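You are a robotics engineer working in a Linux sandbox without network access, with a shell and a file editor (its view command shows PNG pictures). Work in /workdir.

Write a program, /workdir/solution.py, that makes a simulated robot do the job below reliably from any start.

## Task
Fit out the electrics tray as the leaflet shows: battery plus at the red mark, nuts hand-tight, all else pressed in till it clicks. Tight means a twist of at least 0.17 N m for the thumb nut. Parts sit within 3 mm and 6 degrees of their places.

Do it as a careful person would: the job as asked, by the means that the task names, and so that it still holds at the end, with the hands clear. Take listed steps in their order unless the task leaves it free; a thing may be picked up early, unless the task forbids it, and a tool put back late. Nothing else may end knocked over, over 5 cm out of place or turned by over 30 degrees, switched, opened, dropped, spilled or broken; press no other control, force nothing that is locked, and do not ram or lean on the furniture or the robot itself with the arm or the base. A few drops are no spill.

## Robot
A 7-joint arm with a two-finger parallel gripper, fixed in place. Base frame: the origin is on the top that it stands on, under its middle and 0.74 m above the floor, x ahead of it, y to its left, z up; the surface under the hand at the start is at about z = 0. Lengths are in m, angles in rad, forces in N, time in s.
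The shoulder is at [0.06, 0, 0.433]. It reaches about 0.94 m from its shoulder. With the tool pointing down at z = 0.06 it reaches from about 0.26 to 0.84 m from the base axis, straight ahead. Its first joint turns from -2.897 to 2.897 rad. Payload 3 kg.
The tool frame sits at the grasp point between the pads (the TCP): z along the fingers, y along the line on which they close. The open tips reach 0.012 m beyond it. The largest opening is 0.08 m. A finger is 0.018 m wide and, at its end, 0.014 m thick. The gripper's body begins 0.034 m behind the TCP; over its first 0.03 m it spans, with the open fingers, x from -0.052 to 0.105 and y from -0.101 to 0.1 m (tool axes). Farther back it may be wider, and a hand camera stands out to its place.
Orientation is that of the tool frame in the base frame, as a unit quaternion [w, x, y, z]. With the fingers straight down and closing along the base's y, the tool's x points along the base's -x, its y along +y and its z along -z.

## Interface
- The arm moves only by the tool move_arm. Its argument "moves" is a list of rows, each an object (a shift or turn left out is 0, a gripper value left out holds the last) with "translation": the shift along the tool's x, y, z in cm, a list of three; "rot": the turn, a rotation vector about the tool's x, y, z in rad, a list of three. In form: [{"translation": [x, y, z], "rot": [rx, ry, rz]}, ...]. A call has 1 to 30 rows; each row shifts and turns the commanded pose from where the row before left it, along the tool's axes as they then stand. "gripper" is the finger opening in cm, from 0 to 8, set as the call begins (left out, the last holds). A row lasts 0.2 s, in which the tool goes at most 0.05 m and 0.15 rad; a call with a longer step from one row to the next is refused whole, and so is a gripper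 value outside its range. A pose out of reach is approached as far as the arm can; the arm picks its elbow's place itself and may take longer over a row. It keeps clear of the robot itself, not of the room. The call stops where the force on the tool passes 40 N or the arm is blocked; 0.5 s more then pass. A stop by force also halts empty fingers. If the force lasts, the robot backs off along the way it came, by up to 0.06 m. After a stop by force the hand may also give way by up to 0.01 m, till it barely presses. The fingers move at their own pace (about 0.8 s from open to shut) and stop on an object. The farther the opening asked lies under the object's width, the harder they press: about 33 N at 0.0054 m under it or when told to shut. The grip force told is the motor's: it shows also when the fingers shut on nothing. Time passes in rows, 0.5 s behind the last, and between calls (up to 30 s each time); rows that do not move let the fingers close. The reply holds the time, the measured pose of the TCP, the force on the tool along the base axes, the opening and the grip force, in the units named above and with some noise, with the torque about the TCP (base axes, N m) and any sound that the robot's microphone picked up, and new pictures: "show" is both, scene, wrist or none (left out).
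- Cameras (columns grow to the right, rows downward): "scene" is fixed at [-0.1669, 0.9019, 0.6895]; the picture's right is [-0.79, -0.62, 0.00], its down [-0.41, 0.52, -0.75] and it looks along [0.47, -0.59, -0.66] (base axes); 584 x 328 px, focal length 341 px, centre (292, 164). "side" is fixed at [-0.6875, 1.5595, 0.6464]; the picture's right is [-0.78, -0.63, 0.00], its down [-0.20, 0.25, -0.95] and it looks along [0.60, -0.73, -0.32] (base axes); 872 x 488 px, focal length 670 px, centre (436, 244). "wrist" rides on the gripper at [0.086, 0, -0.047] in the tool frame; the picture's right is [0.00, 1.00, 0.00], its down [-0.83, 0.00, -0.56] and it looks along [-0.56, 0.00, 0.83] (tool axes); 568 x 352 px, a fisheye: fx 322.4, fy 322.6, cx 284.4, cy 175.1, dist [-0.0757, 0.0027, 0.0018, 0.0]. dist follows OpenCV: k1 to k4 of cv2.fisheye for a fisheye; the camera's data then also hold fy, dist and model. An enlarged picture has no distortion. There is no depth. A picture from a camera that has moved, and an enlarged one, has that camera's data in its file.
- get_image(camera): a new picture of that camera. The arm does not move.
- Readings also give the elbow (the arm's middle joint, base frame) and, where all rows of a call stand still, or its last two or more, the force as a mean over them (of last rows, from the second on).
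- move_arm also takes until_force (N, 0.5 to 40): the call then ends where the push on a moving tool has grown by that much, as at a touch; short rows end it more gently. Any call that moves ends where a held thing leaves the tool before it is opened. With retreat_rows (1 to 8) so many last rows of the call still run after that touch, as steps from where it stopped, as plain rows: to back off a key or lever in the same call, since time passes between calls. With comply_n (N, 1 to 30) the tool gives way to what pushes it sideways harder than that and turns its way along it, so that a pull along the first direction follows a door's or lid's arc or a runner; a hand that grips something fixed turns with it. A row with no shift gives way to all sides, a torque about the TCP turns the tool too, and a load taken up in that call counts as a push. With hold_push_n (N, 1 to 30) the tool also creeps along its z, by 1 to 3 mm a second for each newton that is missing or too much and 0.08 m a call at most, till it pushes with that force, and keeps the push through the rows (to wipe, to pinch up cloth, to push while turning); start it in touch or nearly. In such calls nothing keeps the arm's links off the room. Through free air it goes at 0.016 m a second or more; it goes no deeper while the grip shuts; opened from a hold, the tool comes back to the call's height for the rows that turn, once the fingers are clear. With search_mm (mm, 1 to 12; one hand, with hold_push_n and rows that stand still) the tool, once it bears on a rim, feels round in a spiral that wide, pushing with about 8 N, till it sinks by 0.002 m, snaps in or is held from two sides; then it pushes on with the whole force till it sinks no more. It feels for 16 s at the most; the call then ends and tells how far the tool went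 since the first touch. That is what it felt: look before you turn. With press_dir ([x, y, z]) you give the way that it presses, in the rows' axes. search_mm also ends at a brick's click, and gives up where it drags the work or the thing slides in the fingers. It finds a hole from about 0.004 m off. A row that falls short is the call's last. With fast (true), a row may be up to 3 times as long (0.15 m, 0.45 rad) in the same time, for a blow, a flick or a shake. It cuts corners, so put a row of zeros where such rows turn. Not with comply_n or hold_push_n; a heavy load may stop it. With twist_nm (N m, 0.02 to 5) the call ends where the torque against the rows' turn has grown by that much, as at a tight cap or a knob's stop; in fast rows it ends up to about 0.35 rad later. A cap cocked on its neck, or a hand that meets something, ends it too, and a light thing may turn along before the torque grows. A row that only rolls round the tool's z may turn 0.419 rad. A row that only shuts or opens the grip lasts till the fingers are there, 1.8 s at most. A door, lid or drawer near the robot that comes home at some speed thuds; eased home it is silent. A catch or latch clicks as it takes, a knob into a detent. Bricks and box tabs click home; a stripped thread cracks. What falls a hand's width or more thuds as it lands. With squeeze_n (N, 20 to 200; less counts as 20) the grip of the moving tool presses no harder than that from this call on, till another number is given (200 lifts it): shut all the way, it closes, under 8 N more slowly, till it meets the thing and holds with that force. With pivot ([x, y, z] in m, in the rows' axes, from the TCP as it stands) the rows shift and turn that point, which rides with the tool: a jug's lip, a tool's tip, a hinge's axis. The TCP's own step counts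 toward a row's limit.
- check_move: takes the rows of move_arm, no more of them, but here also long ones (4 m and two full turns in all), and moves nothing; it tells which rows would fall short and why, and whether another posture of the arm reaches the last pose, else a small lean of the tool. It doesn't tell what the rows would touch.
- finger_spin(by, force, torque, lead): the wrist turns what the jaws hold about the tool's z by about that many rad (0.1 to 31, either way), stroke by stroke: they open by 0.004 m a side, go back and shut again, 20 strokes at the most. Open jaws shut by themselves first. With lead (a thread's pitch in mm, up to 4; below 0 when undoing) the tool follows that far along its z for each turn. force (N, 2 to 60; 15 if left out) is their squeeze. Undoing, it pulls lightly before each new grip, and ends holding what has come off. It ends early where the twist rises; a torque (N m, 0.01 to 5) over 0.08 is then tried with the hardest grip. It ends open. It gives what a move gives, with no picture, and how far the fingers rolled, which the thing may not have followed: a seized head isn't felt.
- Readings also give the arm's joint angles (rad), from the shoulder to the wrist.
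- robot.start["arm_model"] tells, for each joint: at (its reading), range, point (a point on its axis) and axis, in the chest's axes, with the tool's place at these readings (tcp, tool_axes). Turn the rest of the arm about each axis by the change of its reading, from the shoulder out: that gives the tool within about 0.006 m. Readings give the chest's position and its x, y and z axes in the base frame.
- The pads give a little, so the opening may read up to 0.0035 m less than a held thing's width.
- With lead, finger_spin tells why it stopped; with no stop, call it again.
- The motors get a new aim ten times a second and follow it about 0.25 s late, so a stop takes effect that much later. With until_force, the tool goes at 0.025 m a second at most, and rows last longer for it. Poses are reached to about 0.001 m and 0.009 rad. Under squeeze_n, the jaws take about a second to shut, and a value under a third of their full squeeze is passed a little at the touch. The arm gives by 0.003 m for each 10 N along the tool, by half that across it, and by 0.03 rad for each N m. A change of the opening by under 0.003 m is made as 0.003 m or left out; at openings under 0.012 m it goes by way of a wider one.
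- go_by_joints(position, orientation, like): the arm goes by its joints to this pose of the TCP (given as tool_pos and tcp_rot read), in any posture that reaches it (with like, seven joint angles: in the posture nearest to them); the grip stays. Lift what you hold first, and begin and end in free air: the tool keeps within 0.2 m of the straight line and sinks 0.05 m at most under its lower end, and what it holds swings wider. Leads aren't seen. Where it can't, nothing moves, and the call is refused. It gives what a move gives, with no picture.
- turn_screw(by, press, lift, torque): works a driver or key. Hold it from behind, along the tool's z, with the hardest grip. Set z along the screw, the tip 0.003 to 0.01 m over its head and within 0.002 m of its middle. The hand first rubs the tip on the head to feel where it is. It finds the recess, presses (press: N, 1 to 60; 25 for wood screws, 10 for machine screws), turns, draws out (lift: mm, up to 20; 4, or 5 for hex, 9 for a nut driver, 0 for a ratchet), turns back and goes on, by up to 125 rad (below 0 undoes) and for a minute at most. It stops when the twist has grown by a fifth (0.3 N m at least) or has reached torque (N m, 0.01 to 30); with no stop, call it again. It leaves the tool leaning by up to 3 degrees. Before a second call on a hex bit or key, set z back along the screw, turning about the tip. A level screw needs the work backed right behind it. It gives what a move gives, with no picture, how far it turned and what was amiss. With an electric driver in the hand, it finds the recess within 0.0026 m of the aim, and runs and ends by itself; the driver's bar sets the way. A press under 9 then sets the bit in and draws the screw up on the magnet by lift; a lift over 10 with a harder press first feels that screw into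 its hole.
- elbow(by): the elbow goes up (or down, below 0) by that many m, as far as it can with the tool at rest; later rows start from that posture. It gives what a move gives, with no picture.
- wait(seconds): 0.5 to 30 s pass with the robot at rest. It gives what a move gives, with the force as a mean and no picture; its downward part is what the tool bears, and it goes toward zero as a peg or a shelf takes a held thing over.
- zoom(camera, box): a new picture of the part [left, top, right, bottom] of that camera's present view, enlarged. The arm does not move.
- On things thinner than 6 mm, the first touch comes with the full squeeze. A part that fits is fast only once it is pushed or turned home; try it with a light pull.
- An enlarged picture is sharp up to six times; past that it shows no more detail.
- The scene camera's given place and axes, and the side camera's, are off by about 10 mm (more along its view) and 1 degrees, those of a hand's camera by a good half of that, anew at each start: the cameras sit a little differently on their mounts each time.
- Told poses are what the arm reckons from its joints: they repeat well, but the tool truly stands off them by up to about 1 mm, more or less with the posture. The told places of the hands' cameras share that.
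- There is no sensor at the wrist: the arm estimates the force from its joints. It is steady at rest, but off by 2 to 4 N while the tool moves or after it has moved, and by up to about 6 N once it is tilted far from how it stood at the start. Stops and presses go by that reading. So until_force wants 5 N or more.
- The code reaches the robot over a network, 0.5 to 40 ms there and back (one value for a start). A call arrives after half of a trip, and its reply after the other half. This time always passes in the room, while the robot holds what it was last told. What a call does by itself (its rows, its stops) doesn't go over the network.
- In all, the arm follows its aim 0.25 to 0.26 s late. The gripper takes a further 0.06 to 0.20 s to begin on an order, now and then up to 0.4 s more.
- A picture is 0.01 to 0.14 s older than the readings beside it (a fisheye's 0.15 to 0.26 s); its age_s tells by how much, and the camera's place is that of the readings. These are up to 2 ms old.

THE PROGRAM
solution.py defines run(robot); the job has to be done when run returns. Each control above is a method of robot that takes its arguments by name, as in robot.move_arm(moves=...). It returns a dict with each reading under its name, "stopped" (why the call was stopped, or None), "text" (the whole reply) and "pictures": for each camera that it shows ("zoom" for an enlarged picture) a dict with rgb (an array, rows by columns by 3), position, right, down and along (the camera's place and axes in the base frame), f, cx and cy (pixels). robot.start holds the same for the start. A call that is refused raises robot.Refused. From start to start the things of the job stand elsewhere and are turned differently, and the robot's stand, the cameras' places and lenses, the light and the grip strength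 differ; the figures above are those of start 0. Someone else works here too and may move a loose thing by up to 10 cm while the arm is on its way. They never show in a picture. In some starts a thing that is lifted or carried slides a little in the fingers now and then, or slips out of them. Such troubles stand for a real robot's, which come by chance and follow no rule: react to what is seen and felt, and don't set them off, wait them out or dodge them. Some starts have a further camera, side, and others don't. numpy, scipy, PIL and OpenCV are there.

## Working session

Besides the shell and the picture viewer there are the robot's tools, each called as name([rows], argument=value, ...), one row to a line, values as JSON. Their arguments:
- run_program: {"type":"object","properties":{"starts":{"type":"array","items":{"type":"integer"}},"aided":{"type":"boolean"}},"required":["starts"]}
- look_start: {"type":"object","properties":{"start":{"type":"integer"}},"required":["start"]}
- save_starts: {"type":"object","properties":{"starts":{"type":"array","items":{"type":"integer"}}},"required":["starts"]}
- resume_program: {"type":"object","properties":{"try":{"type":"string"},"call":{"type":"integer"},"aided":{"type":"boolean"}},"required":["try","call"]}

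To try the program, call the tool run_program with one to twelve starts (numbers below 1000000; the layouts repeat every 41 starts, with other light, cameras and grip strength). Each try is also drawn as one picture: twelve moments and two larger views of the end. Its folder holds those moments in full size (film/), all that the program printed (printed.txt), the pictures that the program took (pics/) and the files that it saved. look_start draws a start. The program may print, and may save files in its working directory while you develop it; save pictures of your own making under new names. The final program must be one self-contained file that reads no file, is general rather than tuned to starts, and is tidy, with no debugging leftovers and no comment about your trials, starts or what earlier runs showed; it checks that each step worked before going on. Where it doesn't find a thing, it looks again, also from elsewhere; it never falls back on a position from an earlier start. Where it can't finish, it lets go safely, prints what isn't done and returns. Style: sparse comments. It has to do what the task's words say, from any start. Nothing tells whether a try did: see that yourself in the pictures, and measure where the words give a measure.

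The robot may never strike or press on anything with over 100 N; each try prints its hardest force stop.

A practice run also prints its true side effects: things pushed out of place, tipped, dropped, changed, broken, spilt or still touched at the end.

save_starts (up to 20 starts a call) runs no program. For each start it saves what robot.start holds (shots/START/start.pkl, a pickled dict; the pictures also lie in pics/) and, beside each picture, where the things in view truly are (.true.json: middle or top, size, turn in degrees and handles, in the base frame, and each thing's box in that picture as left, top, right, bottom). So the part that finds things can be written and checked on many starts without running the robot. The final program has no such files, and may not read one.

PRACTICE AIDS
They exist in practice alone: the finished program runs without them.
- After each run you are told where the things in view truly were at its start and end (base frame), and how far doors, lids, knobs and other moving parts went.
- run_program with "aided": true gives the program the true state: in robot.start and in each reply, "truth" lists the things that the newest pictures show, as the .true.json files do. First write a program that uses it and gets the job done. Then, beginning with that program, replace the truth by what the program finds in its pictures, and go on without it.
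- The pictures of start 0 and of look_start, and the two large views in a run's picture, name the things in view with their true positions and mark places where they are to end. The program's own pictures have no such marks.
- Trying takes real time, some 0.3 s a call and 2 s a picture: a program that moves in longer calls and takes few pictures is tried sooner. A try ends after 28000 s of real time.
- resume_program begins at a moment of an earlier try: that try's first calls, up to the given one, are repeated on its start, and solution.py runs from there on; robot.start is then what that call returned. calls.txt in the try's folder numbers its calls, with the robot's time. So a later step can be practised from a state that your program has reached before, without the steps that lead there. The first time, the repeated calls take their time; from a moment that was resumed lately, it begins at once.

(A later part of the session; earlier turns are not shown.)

```bash
cd /workdir; wc -l src/*; cat src/80_fitter.py
```

```text
   178 src/10_geometry.py
   238 src/20_arm.py
   384 src/30_seeing.py
   147 src/40_bench.py
   134 src/45_parts.py
   183 src/47_search.py
   305 src/50_station.py
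   144 src/60_planning.py
   511 src/62_planner.py
   202 src/70_lookout.py
   556 src/80_fitter.py
    12 src/90_run.py
  2994 total


# ---------------------------------------------------------------- handling the parts

TIGHT = 0.17
NUT_HOME = 114.0
DITHER = [(0, 0), (0, 0), (1.3, 0), (-1.3, 0), (0, 1.2), (0, -1.2), (2.4, 0), (-2.4, 0)]


def flush(kind, G, width):
    """The grip once the closing fingers have turned the part onto a pair of faces about this far apart."""
    held = inv(G)
    R = held[:3, :3]
    faces = np.r_[R.T, -R.T]
    if kind.round:
        faces = np.array([R[:, 2], -R[:, 2], unit(EYE[1] - R[:, 2] * R[1, 2])])
    face = min(faces, key=lambda n: angle_between(n, EYE[1]) + min(abs(np.ptp(kind.span(n @ R)) - width - 1.3) / 12, 0.5))
    held = moved(held, np.r_[0, 0, 0, unit(np.cross(face, EYE[1])) * angle_between(face, EYE[1])], kind.centre)
    reach = carry(held, kind.corners)[:, 1]
    return inv(shifted(held, -EYE[1] * (reach.max() + reach.min()) / 2))


def breadth(part):
    by_blades = part.kind in FUSES.values() and carry(inv(part.G), part.kind.corners[:8])[:, 2].min() > TIP - 1.2
    return np.ptp((BLADES if by_blades and abs(part.G[1, 1]) > 0.9 else part.kind).span(part.G[:3, 1]))


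def upright(T, foot):
    return pose(foot, rot(2, np.arctan2(T[1, 0], T[0, 0])))


class Handler(Lookout):
    """Picks parts up, sets them down and pushes them."""

    def __init__(self, robot):
        super().__init__(robot)
        self.held = None

    def opening(self, P, width, way, obstacles):
        """How far to open the fingers round a part: as wide as the room beside it bears."""
        least = passage(P[None], width, way, obstacles)[0]
        for spare in (6, 4.5, 3.2, 2.2, 1.5):
            if passage(P[None], width, way, obstacles, spare=spare)[0] <= max(least + 0.1, tightness(spare)):
                break
        return min(width + 2 * spare, 80)

    def hover(self, P, way=UP, height=HOVER, extra=0.0):
        """Goes to where the tool can come straight down on P from, or up to extra higher."""
        self.shun(P)
        A = shifted(P, way * height)
        for more in (extra, extra / 2, 0) if extra else [0]:
            L = shifted(A, UP * more)
            q = self.posture(P, [A, L], self.fixed)[0]
            if q is not None and (not more or min(self.gaps(q[None])) > 6):
                break
        else:
            raise Trouble('a place is out of reach')
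        if norm(L[:3, 3] - self.arm.T[:3, 3]) > 25 or abs(q - self.arm.q).max() > 0.3:
            self.travel(L, q)
        elif not self.arm.line(L, 10):
            raise Trouble('the arm was stopped on its way')
        self.failed = self.failed[:-1]

    def descend(self, P, way=UP, gap=4.0, past=0.0):
        """Comes down on P, the last part slowly; returns how far it is left short."""
        self.inspected = None
        aim = self.arm.approach(P, way, gap)
        if aim is not None:
            self.arm.feel(shifted(aim, -way * past), 5.5, 1.3)
        return (self.arm.T[:3, 3] - P[:3, 3]) @ way

    def withdraw(self, way=UP, far=HOVER):
        """Backs off in a straight line, short of the robot's stand and the leaflet."""
        T = shifted(self.arm.T, np.outer(np.linspace(0, far, 12), way))
        room = clearance(fingers(0, self.arm.width) + HAND + self.load, T, self.scenery).min(1)
        self.arm.line(T[np.cumprod(room > min(room[0], 4) - 1).sum() - 1], 8)

    def retarget(self, plan):
        """The pinch on the part as it is seen from over it, or None if it has to be planned anew."""
        part, kind = plan.part, plan.part.kind
        before, tight = part.T, self.arm.width - plan.width < 8
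        view = self.glance(part, carry(self.arm.T, 1.15 * self.seams().p) if tight else ())
        if not self.sighted(part, [view]):
            return None
        if kind.round:
            turn = spin(np.cross(before[:3, 2], part.T[:3, 2]))
            part.T = kind.placed(turn @ before[:3, :3], kind.middle(part.T))
        P = part.T @ plan.G
        planned, now = passage(np.array([plan.P, P]), plan.width, plan.way, self.around(part))
        if now > planned + 2.5:
            if difference(kind, part.T, before) < 0.5:
                self.shun(plan.P)
            return None
        return shifted(P, -P[:3, 1] * self.play(view)) if tight else P

    def pick(self, plan):
        part, kind, arm = plan.part, plan.part.kind, self.arm
        arm.grip(self.opening(plan.P, plan.width, plan.way, self.around(part)))
        self.hover(plan.P, plan.way, extra=0.7 * kind.radius)
        P = self.retarget(plan)
        if P is None:
            return False
        self.shun(P)
        part.sure = False
        arm.line(shifted(P, plan.way * HOVER), 10)
        depth = carry(part.T, kind.corners)[:, 2].max() - fingers(arm.width, arm.width).at(P).corners()[:, 2].min()
        short = self.descend(P, plan.way, np.clip(depth + 1, 4, 14))
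        if short > 2.5:
            self.withdraw(plan.way, HOVER - min(short, 20))
            raise Trouble('the fingers met something beside the ' + kind.name)
        if arm.stopped:
            arm.nudge(UP * 0.4)
        opening, G = arm.width, inv(part.T) @ arm.T
        arm.grip(0)
        if arm.stopped:
            arm.nudge(UP * 0.8)
            arm.grip(0)
        part.G = flush(kind, G, arm.width)
        if not -4.2 < arm.width - breadth(part) < 2 + 4 * (not plan.flush) or arm.width < 0.9:
            arm.grip(opening)
            self.withdraw(plan.way)
            raise Trouble('the fingers missed the ' + kind.name)
        if part.seat:
            part.seat.part, part.seat.clicked, part.seat = None, False, None
        self.held, self.load, part.T, part.mirages = part, kind.boxes.at(inv(part.G)), None, Boxes()
        arm.feel(shifted(arm.goal, plan.way * 12), 9 + 5 * (kind is BATTERY), 2.5)
        self.withdraw(plan.way, HOVER - 8)
        self.check_hold()
        self.failed = self.failed[:-1]
        return True

    def check_hold(self):
        part = self.held
        if self.arm.width < max(breadth(part) - 6, 0.9) or 'left the tool' in self.arm.text:
            part.last = part.kind.middle(self.arm.T @ inv(part.G))
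            self.held, self.load, part.moves, part.parks = None, Boxes(), 0, 0
            raise Trouble('the %s slipped from the fingers' % part.kind.name)

    def look_at_load(self, points=(), loose=False):
        part, kind = self.held, self.held.kind
        self.check_hold()
        corners = carry(self.arm.T @ inv(part.G), kind.centre + (kind.corners - kind.centre) * 1.3)
        view = self.look(np.r_[corners, np.reshape(points, (-1, 3))], 0.28 + kind.radius / 600)
        part.G = self.in_hand(view, part, loose)[0]
        self.load = kind.boxes.at(inv(part.G))
        return view

    def release(self, T, sure=True):
        part, arm = self.held, self.arm
        arm.grip(self.opening(arm.T, breadth(part), UP, self.around(part)))
        self.held, self.load, part.T = None, Boxes(), T
        self.note(part, T, sure)
        self.withdraw(far=HOVER + 0.5 * part.kind.radius)

    def set_down(self, end, seat):
        part, arm = self.held, self.arm
        T = self.free_spot(part, end, breadth(part), arm.T[:3, 3], seat)
        self.hover(T @ part.G, height=20)
        self.look_at_load(T[:3, 3] + CORNERS * (20, 20, 0))
        P = T @ part.G
        level = clearance(fingers(arm.width, arm.width + 12) + HAND, P, GROUND).min() > -0.8
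        if not level:
            P = pose(P[:3, 3], arm.T[:3, :3])
            P = shifted(P, UP * (part.kind.lowest(T) - part.kind.lowest(P @ inv(part.G))))
        arm.line(shifted(P, UP * 20), 10)
        arm.feel(shifted(P, UP * 4), 7, 4)
        arm.feel(shifted(P, -UP * 2.5), 5.5, 1.3)
        self.check_hold()
        short = arm.T[2, 3] - P[2, 3]
        arm.line(shifted(arm.T, UP * 0.3))
        part.moves += 1
        self.release(pose((arm.T @ inv(part.G))[:3, 3] * (1, 1, 0) + UP * T[2, 3], T[:3, :3]),
                     level and short < 2.5 and level_with(part.kind, T)[1] < 0.05)

    def push(self, plan):
        part, arm = plan.part, self.arm
        arm.grip(0)
        self.hover(plan.P, plan.way)
        self.shun(plan.P)
        part.sure = False
        if self.descend(plan.P, plan.way, 10) > 2.5:
            self.withdraw(plan.way, 20)
            raise Trouble('the fingers met something beside the ' + part.kind.name)
        if arm.stopped:
            arm.nudge(UP * 0.6)
        start, along = arm.T[:3, 3], unit(plan.push)
        arm.feel(shifted(arm.goal, plan.push), 10, 3)
        self.note(part, shifted(part.T, along * max(norm(arm.T[:3, 3] - start) - 2.5, 0)), False)
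        arm.nudge(-along * 3)
        self.withdraw(plan.way if passage(arm.T[None], 0, UP, self.around(part), spare=0)[0] > 3 else UP)

    def slide(self, plan):
        part, arm = plan.part, self.arm
        arm.grip(plan.width)
        self.hover(plan.P, plan.way)
        self.look(part.kind.middle(part.T) + CORNERS * (30, 30, 10))
        self.shun(plan.P)
        part.sure = False
        if self.descend(plan.P, plan.way, 4, 3) > 2.5:
            self.withdraw(plan.way, 20)
            raise Trouble('the fingers met something beside the ' + part.kind.name)
        start = arm.T
        arm.rub(plan.path)
        self.note(part, shifted(arm.T @ inv(start) @ part.T, UP * (start[2, 3] - arm.T[2, 3])), False)
        self.withdraw(plan.way if passage(arm.T[None], plan.width, UP, self.around(part), spare=0)[0] > 3 else UP)


class Fitter(Handler):
    """Fills the seats."""

    def __init__(self, robot):
        super().__init__(robot)
        self.steps, self.wanted, self.tight = leaflet(), self.parts[0], False

    def align_seat(self, seat, view):
        """A cap's seat goes with the battery."""
        battery = self.parts[0]
        patch = Patch(view, seat.T[:3, 3], 90, 'grey', 0.3, self.boxes(battery) + self.load.at(self.arm.T), 'red')
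        T = fit(BATTERY.shape, [patch], battery.T, [0.8, 0.8, 0.3, 1e-5, 1e-5, 0.01], (2, 1.5, 1, 0.7))
        seat.T[:2, 3] = carry(T, [(-40 if seat.kind is RED_CAP else 40, -9, 0)])[0, :2]

    def line_up(self, end, goal, loose=False):
        """Looks at the held part over its goal; returns the tool's end pose, or None if the grip does not allow it."""
        part = self.held
        room, height = self.goal_costs(part, goal, part.G[None])[2], goal.entry + 12 - end[2, 3]
        planned = room((end @ part.G)[None], breadth(part))[0]
        self.hover(end @ part.G, height=height)
        mouth = goal.T[:3, 3] * (1, 1, 0) + UP * goal.entry
        view = self.look_at_load(mouth + CORNERS * (part.kind.radius + 20) * (1, 1, 0), loose)
        if part.kind in (RED_CAP, BLACK_CAP):
            self.align_seat(goal, view)
            end[:2, 3] = goal.T[:2, 3]
        for lift in (0, 0.7, 1.4) if isinstance(goal, Slot) else [0]:
            P = shifted(end @ part.G, UP * lift)
            if room(P[None], breadth(part))[0] < min(planned + 2.5, 16):
                self.arm.line(shifted(P, UP * (height - lift)), 10)
                return P
        return None

    def park(self, end, slot):
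        """Stands the held fuse in a slot; tells whether that worked."""
        part, P = self.held, self.line_up(end, slot)
        if P is None:
            return False
        self.descend(P, gap=max(slot.entry + 0.5 - end[2, 3], 1))
        self.check_hold()
        if (self.arm.T @ inv(part.G))[2, 3] > slot.entry - 1.5:
            self.withdraw(far=10)
            self.shun(P)
            return False
        part.moves, part.parks = part.moves + 1, part.parks + 1
        self.release(upright(end, slot.T[:3, 3]), False)
        return True

    def drive(self, P, seat):
        """Pushes the held part into its seat; returns how far it is left short."""
        arm, depth = self.arm, seat.entry - seat.T[2, 3]
        aim = arm.approach(P, UP, depth + 1)
        self.check_hold()
        if aim is not None and not seat.clicks:
            arm.feel(shifted(aim, -UP * 3), 7 + 4 * (seat.kind is BATTERY), 2)
        elif aim is not None and arm.feel(shifted(aim, UP * min(6, depth)), 9, 2) < 3:
            self.check_hold()
            arm.line(shifted(aim, -UP * 8), 1.2, until_force=16)
            if arm.clicked and arm.T[2, 3] > P[2, 3]:
                arm.line(shifted(aim, -UP * 8), 1.2, until_force=11)
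            elif not arm.clicked and arm.T[2, 3] < P[2, 3] + 6 and seat.kind not in FUSES.values():
                arm.line(shifted(aim, -UP * 12), 1.2, until_force=31)
        return arm.T[2, 3] - P[2, 3]

    def insert(self, end, seat):
        """Puts the held part into its seat; tells whether that worked."""
        part, kind, arm = self.held, self.held.kind, self.arm
        depth, bottomed = seat.entry - seat.T[2, 3], 0
        arm.sounds.clear()
        for attempt, offset in enumerate(DITHER):
            P = self.line_up(end, seat, attempt > 0)
            if P is None:
                return False
            short = self.drive(shifted(P, unit(P[:3, :2].T * (1, 1, 0)).T @ offset), seat)
            if short > 2 and not arm.clicked and attempt % 2 and kind not in FUSES.values():
                arm.line(arm.T, hold_push_n=10, search_mm=3, press_dir=(-arm.T[2, :3]).tolist())
                short = arm.T[2, 3] - P[2, 3]
            self.check_hold()
            bottomed += abs(short) < 1.2
            upended = (kind is NUT and short < -2.2) or (kind is COVER and short > 15 and attempt > 2)
            if arm.clicked or bottomed > 2 or (short < 2 and not upended and (kind is COVER or not seat.clicks)):
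                arm.line(shifted(arm.T, UP * 0.3))
                seat.clicked, seat.tries = arm.clicked, 0
                self.release(upright(end, (arm.T @ inv(part.G))[:3, 3] * (1, 1, 0) + UP * seat.T[2, 3]))
                self.sighted(part)
                return True
            self.withdraw(far=max(depth + 12 - short, 8))
            if upended:
                part.G = kind.flip @ part.G
                return False
            if short > depth + 2.5 and attempt == 1 and kind not in (COVER, *FUSES.values()):
                part.G = shifted(part.G, UP * (short - depth))
        self.shun(P)
        return False

    def pry(self, trapped):
        """Stands a fuse up in its pocket with the blades of the one that is held."""
        arm, part = self.arm, self.held
        for attempt in range(4):
            self.inspect(trapped)
            if not trapped.trapped or (attempt and self.make_way(trapped)):
                return
            lever = Lever(part.kind, trapped)
            plan = self.ending(part, breadth(part), lever)
            P = self.line_up(plan.end.copy(), lever) if plan.goal is lever else None
            if P is None:
                return
            trapped.sure = False
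            if self.descend(P, gap=5) < 1.5:
                start = arm.goal
                for offset in lever.arc():
                    arm.line(shifted(start, offset), 1.5, until_force=20)
            self.withdraw()
            self.check_hold()

    def helper_for(self, trapped):
        """The fuse that is handiest to pry with."""
        def effort(part):
            fitted = any(seat.takes(part.T) for seat in self.steps[0] if seat.kind is part.kind)
            cost = self.pinch(part, part.T, None, goals=[Lever(part.kind, trapped)]).cost
            if cost == np.inf:
                cost = 8 + min(self.pinch(part, part.T, None, skew=False).cost, 30) + 4 * (part.T[2, 2] < 0.6)
            return cost - 4 * (part.moves > 0) + 20 * fitted + 3 * part.setbacks

        spare = [part for part in self.parts if part.kind in FUSES.values() and part.T is not None and not part.trapped]
        if not spare:
            raise Trouble('there is nothing to pry the %s up with' % trapped.kind.name)
        return min(spare, key=effort)

    def deliver(self, seat, plan=None):
        """Takes the held part towards the seat, or else sets it down."""
        part = self.held
        for attempt in range(4):
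            plan = plan or self.ending(part, breadth(part), seat if attempt < 3 else None)
            if plan.cost == np.inf:
                raise Trouble('there is no way to put down the ' + part.kind.name)
            if not plan.goal:
                return self.set_down(plan.end, seat)
            if isinstance(plan.goal, Lever):
                return self.pry(plan.goal.trapped)
            if (self.insert if plan.goal is seat else self.park)(plan.end.copy(), plan.goal):
                return
            plan = None

    def upright_over(self, point, width, part):
        """The easiest pose of the tool, fingers down, at a point."""
        P = pose(point, tool(around(24)))
        costs = 0.15 * norm(P[:, :3, 0] - self.arm.T[:3, 0]) + passage(P, width, UP, self.around(part), spare=0)
        best, _ = cheapest(costs, [lambda i: self.strain(P[i])])
        if best is None:
            raise Trouble('there is no room over the ' + part.kind.name)
        return P[best]

    def press(self, part, seat):
        """Presses a part home with shut fingers; tells whether it went all the way."""
        arm, kind = self.arm, part.kind
        top = seat.T[:3, 3] + UP * (kind.top + TIP)
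        raised = max(carry(part.T, kind.corners)[:, 2].max() + TIP - top[2], 0)
        P = self.upright_over(top, 0, part)
        arm.grip(0)
        self.hover(P, height=raised + 15)
        arm.sounds.clear()
        aim = arm.approach(P, UP, raised + 2)
        for force in (20, 32) if seat.clicks else [12]:
            if aim is not None and not arm.clicked:
                arm.line(shifted(aim, -UP * 13), 1.2, until_force=force)
        short = arm.T[2, 3] - top[2]
        seat.clicked |= arm.clicked
        self.withdraw(far=HOVER + 0.5 * kind.radius)
        self.inspected = None
        part.T = upright(part.T, seat.T[:3, 3] + UP * short * (short > 1.5 and not arm.clicked))
        self.sighted(part)
        return abs(short) < 1.5

    def screw(self, seat):
        """Turns a nut some way down its stud, with the fingers above the battery's posts; tells whether it is tight."""
        part, arm = seat.part, self.arm
        P = self.upright_over(seat.T[:3, 3] * (1, 1, 0) + UP * (max(part.T[2, 3] + 6.5, 124) + TIP), 33, part)
        arm.grip(34)
        self.hover(P, height=18)
        self.look(seat.T[:3, 3] + CORNERS * (45, 45, 0))
        if self.descend(P, gap=9) > 2:
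            self.withdraw(far=15)
            raise Trouble('the fingers met something beside a nut')
        rolled, hard = arm.twirl(np.clip(2 * PI * (part.T[2, 3] - NUT_HOME) + 6, 6, 15))
        part.T = upright(part.T, np.r_[seat.T[:2, 3], max(part.T[2, 3] - rolled / 2 / PI, NUT_HOME)])
        tight = part.T[2, 3] < NUT_HOME + 0.5 and (arm.twist() > TIGHT or hard)
        self.withdraw()
        return tight

    def tighten(self, seats):
        """Turns the nuts by turns, so that the bar stays level, till each is tight beside the other."""
        firm = []
        for seat in seats * 10:
            try:
                if self.screw(seat):
                    firm.append(seat)
            except Trouble as trouble:
                print('Setback:', trouble)
                self.recover()
            if len(firm) > 2 and set(firm[1:]) == set(seats):
                self.tight = True
                return
        raise Trouble('the nuts did not come tight')

    def finish(self, part, seat):
        """Sees to a part that has entered its seat. One that does not click is taken out again, twice at the most."""
        seat.tries += 1
        home = seat.has(part.T) and (seat.clicked or not seat.clicks)
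        if not home and part.kind is not NUT:
            home = self.press(part, seat) or seat.clicked
        if home and seat.clicks and not seat.clicked and seat.doubts < 2:
            seat.tries, seat.doubts = 3, seat.doubts + 1
        elif home and part.sure and seat.has(part.T):
            part.seat, seat.part, self.failed = seat, part, self.failed[:0]
            self.tight &= part.kind not in (BAR, NUT)
            if part.kind in FUSES.values():
                part.T = seat.T

    def advance(self, seat):
        """Takes one step towards filling the seat."""
        self.slots = {}
        if self.held:
            return self.deliver(next((s for s in [seat] + self.steps[0] if s.kind is self.held.kind and not s.part), None))
        for part in self.parts:
            if part.T is None and part.last is not None:
                return self.hunt(part)
        part = min((p for p in self.parts if p.kind is seat.kind and not p.seat), key=lambda p: p.remoteness(seat))
        self.wanted = part
        if part.T is None:
            return self.hunt(part)
        if not part.sure:
            return self.inspect(part)
        if seat.takes(part.T) and seat.tries < 3:
            return self.finish(part, seat)
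        seat.clicked = False
        undone = [s for seats in itertools.takewhile(lambda seats: seat not in seats, self.steps) for s in seats if not s.part]
        if undone and part.moves:
            return self.fill(undone[0])
        self.act(*self.plan_for(part, None if undone else seat))

    def plan_for(self, part, seat):
        """The next step for a part, and the seat that whatever is picked up in it is bound for."""
        plan = None
        if part.trapped and self.pinch(part, part.T, seat).cost > 20:
            plan = self.make_way(part)
            if not plan:
                helper = self.helper_for(part)
                part, seat = helper, Lever(helper.kind, part)
        plan = plan or self.next_step(part, seat)
        if plan.cost == np.inf and part.setbacks > 1:
            plan = self.clearing(part)
        if plan.cost == np.inf:
            part.sure = False
            raise Trouble('there is no way to take hold of the ' + part.kind.name)
        return plan, seat if plan.part is part else None

    def act(self, plan, seat):
        if not plan.part.sure or (not hasattr(plan, 'G') and plan.part is not self.inspected):
            self.inspect(plan.part)
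        elif plan.path is not None:
            self.slide(plan)
        elif plan.push is not None:
            self.push(plan)
        elif self.pick(plan):
            if not plan.flush:
                self.look_at_load(loose=True)
            self.deliver(seat, plan if plan.flush else None)

    def fill(self, seat):
        setbacks = 0
        for _ in range(30):
            if seat.part or setbacks > 5:
                break
            try:
                self.advance(seat)
            except (Trouble, self.robot.Refused) as trouble:
                print('Setback:', trouble)
                setbacks += 1
                self.wanted.setbacks += 1
                self.recover()

    def recover(self):
        if self.held:
            try:
                self.check_hold()
            except Trouble:
                pass
        if min(self.gaps(self.arm.q[None])) < 6:
            self.withdraw(far=20)

    def review(self, seats):
        """Looks over filled seats; one whose part is not in it counts as empty again."""
        centre, views = np.mean([seat.T[:3, 3] for seat in seats], 0), []
        corners = np.concatenate([seat.kind.boxes.at(seat.T).corners() for seat in seats])
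        points = corners + 20 * np.sign(corners - centre)
        for bearing in (-PI / 2, 0, PI):
            if len(views) < 2:
                views += self.look_from(bearing, centre, 130 + np.ptp(points[:, 0]) * 0.6, points, 0.4)
        self.inspected = None
        for seat in seats:
            part, T = seat.part, seat.part.T
            if not self.sighted(part, views, (0, 3.2)):
                self.inspect(part)
            if part.T is None or not seat.has(part.T):
                part.seat, seat.part, seat.tries = None, None, 0
            else:
                part.T = T

    def prepare(self):
        self.find_tray()
        self.loose = ANYWHERE
        self.take_stock(self.calibrate())
        self.loose = Boxes()
        if any(part.T is None for part in self.parts):
            self.survey_anew()

    def complete(self, seats, shown=()):
        for _ in range(3):
            trapped = [part.kind for part in self.parts if part.trapped]
            for seat in sorted([*shown, *seats], key=lambda seat: seat.kind not in trapped):
                self.fill(seat)
            nuts = [seat for seat in [*shown, *seats] if seat.kind is NUT and seat.part]
            if len(nuts) == 2 and not self.tight:
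                self.tighten(nuts)
            if shown and all(seat.part for seat in shown):
                self.review(shown)
            if all(seat.part for seat in [*shown, *seats]):
                return
        raise Trouble('a step could not be finished')

    def retire(self):
        """Lays down what is still held and takes the hand clear."""
        for _ in range(3):
            try:
                if self.held:
                    self.deliver(None)
                self.travel(*self.viewpoint(TRAY_MIDDLE, 400, self.bearings()[0], 0.45, PI))
                return
            except (Trouble, self.robot.Refused):
                self.recover()
        if self.held:
            self.arm.feel(shifted(self.arm.T, -UP * self.arm.T[2, 3]), 6, 3)
            self.release(self.arm.T @ inv(self.held.G), False)

    def work(self):
        self.prepare()
        for seats in self.steps:
            self.complete(seats, seats * (seats is self.steps[0]))
        self.complete([], sum(self.steps[1:], []))
```

```bash
cd /workdir; cat src/70_lookout.py; cat dev/iht.py
```

```text
# ---------------------------------------------------------------- keeping track of the parts

STOCK = ([BATTERY, COVER, IGNITION, FLASHER, REGULATOR, RELAY, RELAY, BAR, NUT, NUT, RED_CAP, BLACK_CAP]
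         + [FUSES[amps] for amps in (30, 15, 10, 10, 20, 5)])
ANYWHERE = Boxes.span((-500, 500), (-200, 230), (0, 115))


def difference(kind, A, B):
    """How far apart two poses of a part put its corners."""
    return norm(carry(A, kind.corners)[:, None] - carry(B, kind.corners)).min(1).max()


def slot_poses(kind, T):
    """The ways in which a fuse may lean, if it stands in a slot."""
    for x, y, foot, _ in SLOTS if kind in FUSES.values() and T[2, 2] > 0.8 else ():
        if norm(kind.middle(T)[:2] - (x, y)) < 6:
            poses = pose((x, y, 7), rot(1, steps(1, 1 / 3) * (0.45 if foot == PLATE_TOP else 0.28))) @ pose(-7 * UP)
            return shifted(poses, np.outer(foot - kind.lowest(poses), UP))
    return []


class Lookout(Planner):
    def __init__(self, robot):
        super().__init__(robot)
        self.parts = [Part(kind) for kind in STOCK]
        self.inspected = None
        self.surveys = 0

    def look(self, points, grain=0.3):
        """A view of the points; the arm's frame is set right by it."""
        self.arm.base = self.nominal
        view = self.shoot(points, grain)
        self.arm.base = self.relate(view, self.boxes() + self.load.at(self.arm.T)) @ self.nominal
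        slip = (carry(self.arm.base @ inv(self.nominal), [view.middle])[0] - view.middle) * (1, 1, 0)
        self.nominal = shifted(self.nominal, 0.5 * slip * (norm(slip) > 1.8))
        return view

    def look_from(self, bearing, centre, distance, points, grain=0.3):
        try:
            self.travel(*self.viewpoint(centre, distance, bearing))
        except Trouble:
            return []
        return [self.look(points, grain)]

    def bearings(self):
        present = np.arctan2(self.arm.T[1, 0], self.arm.T[0, 0])
        roomy = 1 if self.arm.q[6] > -0.8 else -1
        return present + roomy * np.array([0, 2.1, 4.2, 1.0])

    def note(self, part, T, sure):
        """The clear cover looks alike from both sides, so it is taken to lie as it did before."""
        if part.kind is COVER and T[:3, 2] @ (UP if part.T is None else part.T[:3, 2]) < 0:
            T = T @ COVER.flip
        part.T, part.last, part.sure = T, part.kind.middle(T), sure

    def seek(self, part, views, region):
        """Searches the views for a part; a pose is offered only once till a close look has confirmed it."""
        find = search(part.kind, views, region, self.scenery + self.boxes() + part.mirages)
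        if find and find.share > 0.42:
            self.note(part, find.T, find.share > 0.72 and find.resting and part.kind is not NUT)
            part.mirages += part.kind.boxes.at(find.T)

    def take_stock(self, views):
        for view in views:
            self.relate(view, self.boxes())
        for part in self.parts:
            if part.T is None:
                self.seek(part, views, TABLE)

    def survey_anew(self):
        self.loose, self.arm.base = ANYWHERE, self.nominal
        self.surveys += 1
        try:
            self.take_stock(self.survey(0.7 * (-1) ** self.surveys))
        finally:
            self.loose = Boxes()

    def hunt(self, part):
        """Looks for a lost part round its last place, then everywhere."""
        if part.last is not None:
            x, y, _ = centre = part.last * (1, 1, 0) + 20 * UP
            part.last, views = None, []
            self.loose = Boxes.block(260, 260, (0, 30 + 2 * part.kind.radius), x, y)
            for bearing in self.bearings():
                if len(views) < 2:
                    views += self.look_from(bearing, centre, 300, centre + CORNERS * (140, 140, 0), 0.45)
            self.loose = Boxes()
            self.seek(part, views, (x - 135, x + 135, y - 135, min(y + 135, 260)))
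        if part.T is None:
            self.survey_anew()
        if part.T is None:
            part.mirages = Boxes()
            raise Trouble('the %s was not found' % part.kind.name)

    def patches(self, part, views):
        kind = part.kind
        return patches_round(kind, views, kind.middle(part.T), kind.radius + 6, self.scenery + FITTINGS + self.boxes(part))

    def locate(self, part, views):
        """The part near the place where it is thought to be."""
        kind, known, patches = part.kind, self.scenery + self.boxes(part), self.patches(part, views)
        if not patches:
            return None
        best = best_of(kind, [refine(kind, patches, T, True, 2.5, 0.3) for T in slot_poses(kind, part.T)], known)
        if best and best.share > 0.62:
            return best
        x, y, _ = centre = kind.middle(part.T)
        far = 14 + kind.radius
        best = settle(kind, patches, part.T)
        for enough, attempt in ((0.85, lambda: search_near(kind, views, centre, 14, known)),
                                (0.72, lambda: search_by_colour(kind, views, (x - far, x + far, y - far, y + far), known))):
            if best.share < enough:
                best = max(best, attempt() or best, key=lambda find: find.score)
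        if kind is NUT:
            best = max(best, settle(kind, patches, best.T @ kind.flip), key=lambda find: find.score)
        return best

    def inspect(self, part):
        """Looks closely at a part from several sides; one that is not there counts as lost."""
        kind, centre, views, find = part.kind, part.kind.middle(part.T), [], None
        points = centre + CORNERS * (kind.radius + 22) * (1, 1, 0.5)
        for bearing in self.bearings():
            views += self.look_from(bearing, centre, 130 + 1.7 * kind.radius, points, 0.3 + kind.radius / 600)
            if len(views) > 1:
                find = self.locate(part, views)
                if len(views) > 2 or not find or not 0.4 < find.share < 0.7:
                    break
        if not find or find.share < 0.5:
            part.T, part.sure = None, False
            return
        self.note(part, find.T, True)
        self.inspected, part.mirages = part, Boxes()
        for other in self.parts:
            if other is not part and other.T is not None and not other.seat:
                patches = other.kind.boxes.at(other.T).distance(centre).min() < kind.radius + 25 and self.patches(other, views)
                find = patches and settle(other.kind, patches, other.T)
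                if find and find.share > 0.65:
                    self.note(other, find.T, other.sure)

    def glance(self, part, also=()):
        points = part.kind.middle(part.T) + CORNERS * (part.kind.radius + 20) * (1, 1, 0.4)
        return self.look(np.r_[points, np.reshape(also, (-1, 3))], 0.3 + part.kind.radius / 400)

    def sighted(self, part, views=None, lifts=(0,)):
        """Tells whether the part lies as thought, by a look from where the hand is; small shifts are taken over."""
        kind = part.kind
        patches = self.patches(part, views or [self.glance(part)])
        find = patches and max((refine(kind, patches, shifted(part.T, UP * lift), True, rise=0.05) for lift in lifts),
                               key=lambda find: find.score)
        if find and not find.hidden and find.share > 0.55 and difference(kind, find.T, part.T) < 4 + kind.radius / 20:
            self.note(part, find.T, True)
        else:
            part.sure = part is self.inspected and (not find or find.hidden or find.share > 0.38)
        return part.sure

    def seams(self):
        shape = Shape(1)
        for side in (-1, 1):
            start = np.array([9, side * (self.arm.width / 2 + 9.3), -2])
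            shape.edge(start, start + 10 * UP, EYE[0], EYE[0], -side * EYE[1], shape.FLAT, True)
        return shape

    def play(self, view):
        """How far the pair of fingers stands off the tool's middle, by the seams behind their pads."""
        seams, hand = self.seams(), self.arm.T
        patch = Patch(view, hand[:3, 3], self.arm.width / 2 + 25, 'bright', 0.15)
        patch.blockers = Boxes()
        off, = align(seams, [patch], lambda x: [inv(view.T) @ hand @ pose(EYE[1] * x)], [1.5], (2, 1.2, 0.7))
        good, due = support(seams, [patch], hand @ pose(EYE[1] * off))
        return np.clip(off, -1.3, 1.3) * (good > max(0.65 * due, 6))

    def in_hand(self, view, part, loose=False):
        """The grip on a held part, which may have slid or turned, and how well the view bears it out."""
        kind, hand, held = part.kind, self.arm.T, inv(part.G)
        size = np.clip(kind.radius / 11.5, 1, 2.3)
        pads = fingers(self.arm.width - 1.2, self.arm.width).at(hand)
        patch = Patch(view, kind.middle(hand @ held), kind.radius + 12 * size, kind.colour, 0.15 * size, pads, kind.accent)
        to_camera = inv(view.T) @ hand
        sight = unit((kind.middle(held) - inv(to_camera)[:3, 3]) * (1, 0, 1))
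        axes = np.array([sight, EYE[1], np.cross(sight, EYE[1])])

        def attempt(start, reaches=(1.5, 1, 0.6, 0.4)):
            def place(x):
                return moved(start, np.r_[x[:3] @ axes, x[3:]], kind.centre)

            spread = (0.8, 0.8, 0.8, 0.02, 0.04, 0.02)
            found = place(align(kind.shape, [patch], lambda x: [to_camera @ place(x)], spread, np.sqrt(size) * np.array(reaches)))
            counts = support(kind.shape, [patch], hand @ found), snugness(kind.shape, patch, hand @ found, 0.15 * size)
            slide, turn = norm(kind.middle(found) - kind.middle(held)), norm(spin_of(found[:3, :3] @ held[:3, :3].T))
            return (sum(good / max(due, 1.5 * kind.radius) for good, due in counts)
                    - min(0.04 * slide / size, 0.2) - (0.45 if loose else 1.2) * turn), found

        def best_of_moves(origin, moves):
            return max((attempt(moved(origin, move, kind.centre)) for move in moves), key=lambda item: item[0])

        slides = [(x, 0, 0) for x in steps(7, 2.3) if x] + [(0, 0, z) for z in np.arange(-3, 8, 1.5)]
        turns = steps(0.3, 0.15) if loose else [0]
        found = best_of_moves(held, [np.r_[size * np.array(slide), 0, turn, 0] for slide in slides for turn in turns])[1]
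        score, found = best_of_moves(found, [(0, y, 0, 0, turn, 0) for y in steps(1.3, 1.3) for turn in steps(0.12, 0.12)])
        return (inv(found) if score > 0.55 else part.G), score
from sv import *
cases=pickle.load(open('/tmp/ih.pkl','rb'))
def centred(kind, G):
    reach = carry(inv(G), kind.corners)[:, 1]
    return G @ pose(EYE[1] * (reach.max() + reach.min()) / 2)
def new(self, view, part, loose=False, mode=1):
    kind, hand = part.kind, self.arm.T
    held = inv(centred(kind, part.G))
    size = np.clip(kind.radius / 11.5, 1, 2.3)
    pads = fingers(self.arm.width - 1.2, self.arm.width).at(hand)
    patch = Patch(view, kind.middle(hand @ held), kind.radius + 12 * size, kind.colour, 0.15 * size, pads, kind.accent)
    to_camera = inv(view.T) @ hand
    sight = unit((kind.middle(held) - inv(to_camera)[:3, 3]) * (1, 0, 1))
    axes = np.array([sight, EYE[1], np.cross(sight, EYE[1])])

    def attempt(start, reaches=(1.5, 1, 0.6, 0.4)):
        def place(x):
            return moved(start, np.r_[x[:3] @ axes, x[3:]], kind.centre)

        spread = (0.8, 0.8, 0.8, 0.02, 0.04, 0.02)
        found = place(align(kind.shape, [patch], lambda x: [to_camera @ place(x)], spread, np.sqrt(size) * np.array(reaches)))
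        counts = support(kind.shape, [patch], hand @ found), snugness(kind.shape, patch, hand @ found, 0.15 * size)
        slide, turn = norm((kind.middle(found) - kind.middle(held))[::2]), norm(spin_of(found[:3, :3] @ held[:3, :3].T))
        return (sum(good / max(due, 1.5 * kind.radius) for good, due in counts)
                - min(0.04 * slide / size, 0.2) - (0.45 if loose else 1.2) * turn), found

    def best_of_moves(origin, moves):
        return max((attempt(moved(origin, move, kind.centre)) for move in moves), key=lambda item: item[0])
    turns = steps(0.3, 0.15) if loose else [0]
    if mode==1:
        slides = [(x, 0, 0) for x in steps(7, 2.3) if x] + [(0, 0, z) for z in np.arange(-3, 8, 1.5)]
        found = best_of_moves(held, [np.r_[size * np.array(slide), 0, turn, 0] for slide in slides for turn in turns])[1]
    else:
        y=self.play(view) if mode in(3,4) else 0
        found = best_of_moves(shifted(held,EYE[1]*y), [np.r_[size * far * axes[2], 0, turn, 0] for far in steps(6,1.5) for turn in turns])[1]
    if mode==4: found = best_of_moves(found, [(0, y, 0, 0, turn, 0) for y in steps(1.3, 1.3) for turn in steps(0.12, 0.12)])[1]
    score, found = best_of_moves(found, [np.r_[size * far * sight, 0, 0, 0] for far in steps(6,1.2)])
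    if mode!=4: score, found = best_of_moves(found, [(0, y, 0, 0, turn, 0) for y in steps(1.3, 1.3) for turn in steps(0.12, 0.12)])
    return (inv(found) if score > 0.55 else part.G), score
class A: pass
class Fk:
    seams=Lookout.seams; play=Lookout.play
def setup(c):
    run,i,d,m,info=c; v=unpack(d); v.blockers=Boxes(*d['blockers']); F=Fk(); F.arm=A(); F.arm.T=m['tool']; F.arm.width=info[1]
    return v,F,Part(KINDS[m['held'][0]])
if __name__=='__main__':
    rng=np.random.default_rng(0); sel=[c for c in cases if (c[4][2] is None or norm(c[4][2])<2.3)]
    fuses=[c for c in sel if 'A fuse' in c[3]['held'][0]]; rest=[c for c in sel if 'A fuse' not in c[3]['held'][0]]
    sel=[fuses[i] for i in rng.permutation(len(fuses))[:150]]+[rest[i] for i in rng.permutation(len(rest))[:110]]
    half=int(sys.argv[1]); out=[]
    for n,c in enumerate(sel):
        a=rng.uniform(0,2*PI); r=rng.uniform(0.4,1)*(rng.random()<0.7); y=rng.choice([-1.3,0,1.3]); t=rng.normal()*0.04*(r>0)
        if n%2!=half: continue
        v,F,p=setup(c); k=p.kind; p.G=c[3]['G2']; ref,s=Lookout.in_hand(F,v,p)
        if s<1.0 or norm(k.middle(inv(ref))-k.middle(inv(p.G)))>1.2: continue
        mag=r*(6 if k.radius<18 else 15); d=np.array([np.cos(a),0,abs(np.sin(a))])*mag
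        G0=inv(moved(inv(centred(k,ref)),np.r_[-d+EYE[1]*y,0,t,0],k.centre)); res=[]
        for f in (Lookout.in_hand,)+tuple((lambda F,v,p,m=m:new(F,v,p,False,m)) for m in (1,2,3,4)):
            p.G=G0; t0=time.time(); G,s2=f(F,v,p); e=inv(G)[:3,3]-inv(ref)[:3,3]; e=F.arm.T[:3,:3]@e
            res.append((norm(e[:2]),abs(e[2]),s2,time.time()-t0))
        out.append((('thick' if c[4][1]<8 else 'wide') if 'A fuse' in k.name else k.name,mag,np.array(res)))
    pickle.dump(out,open('/tmp/iht%d.pkl'%half,'wb'))
```

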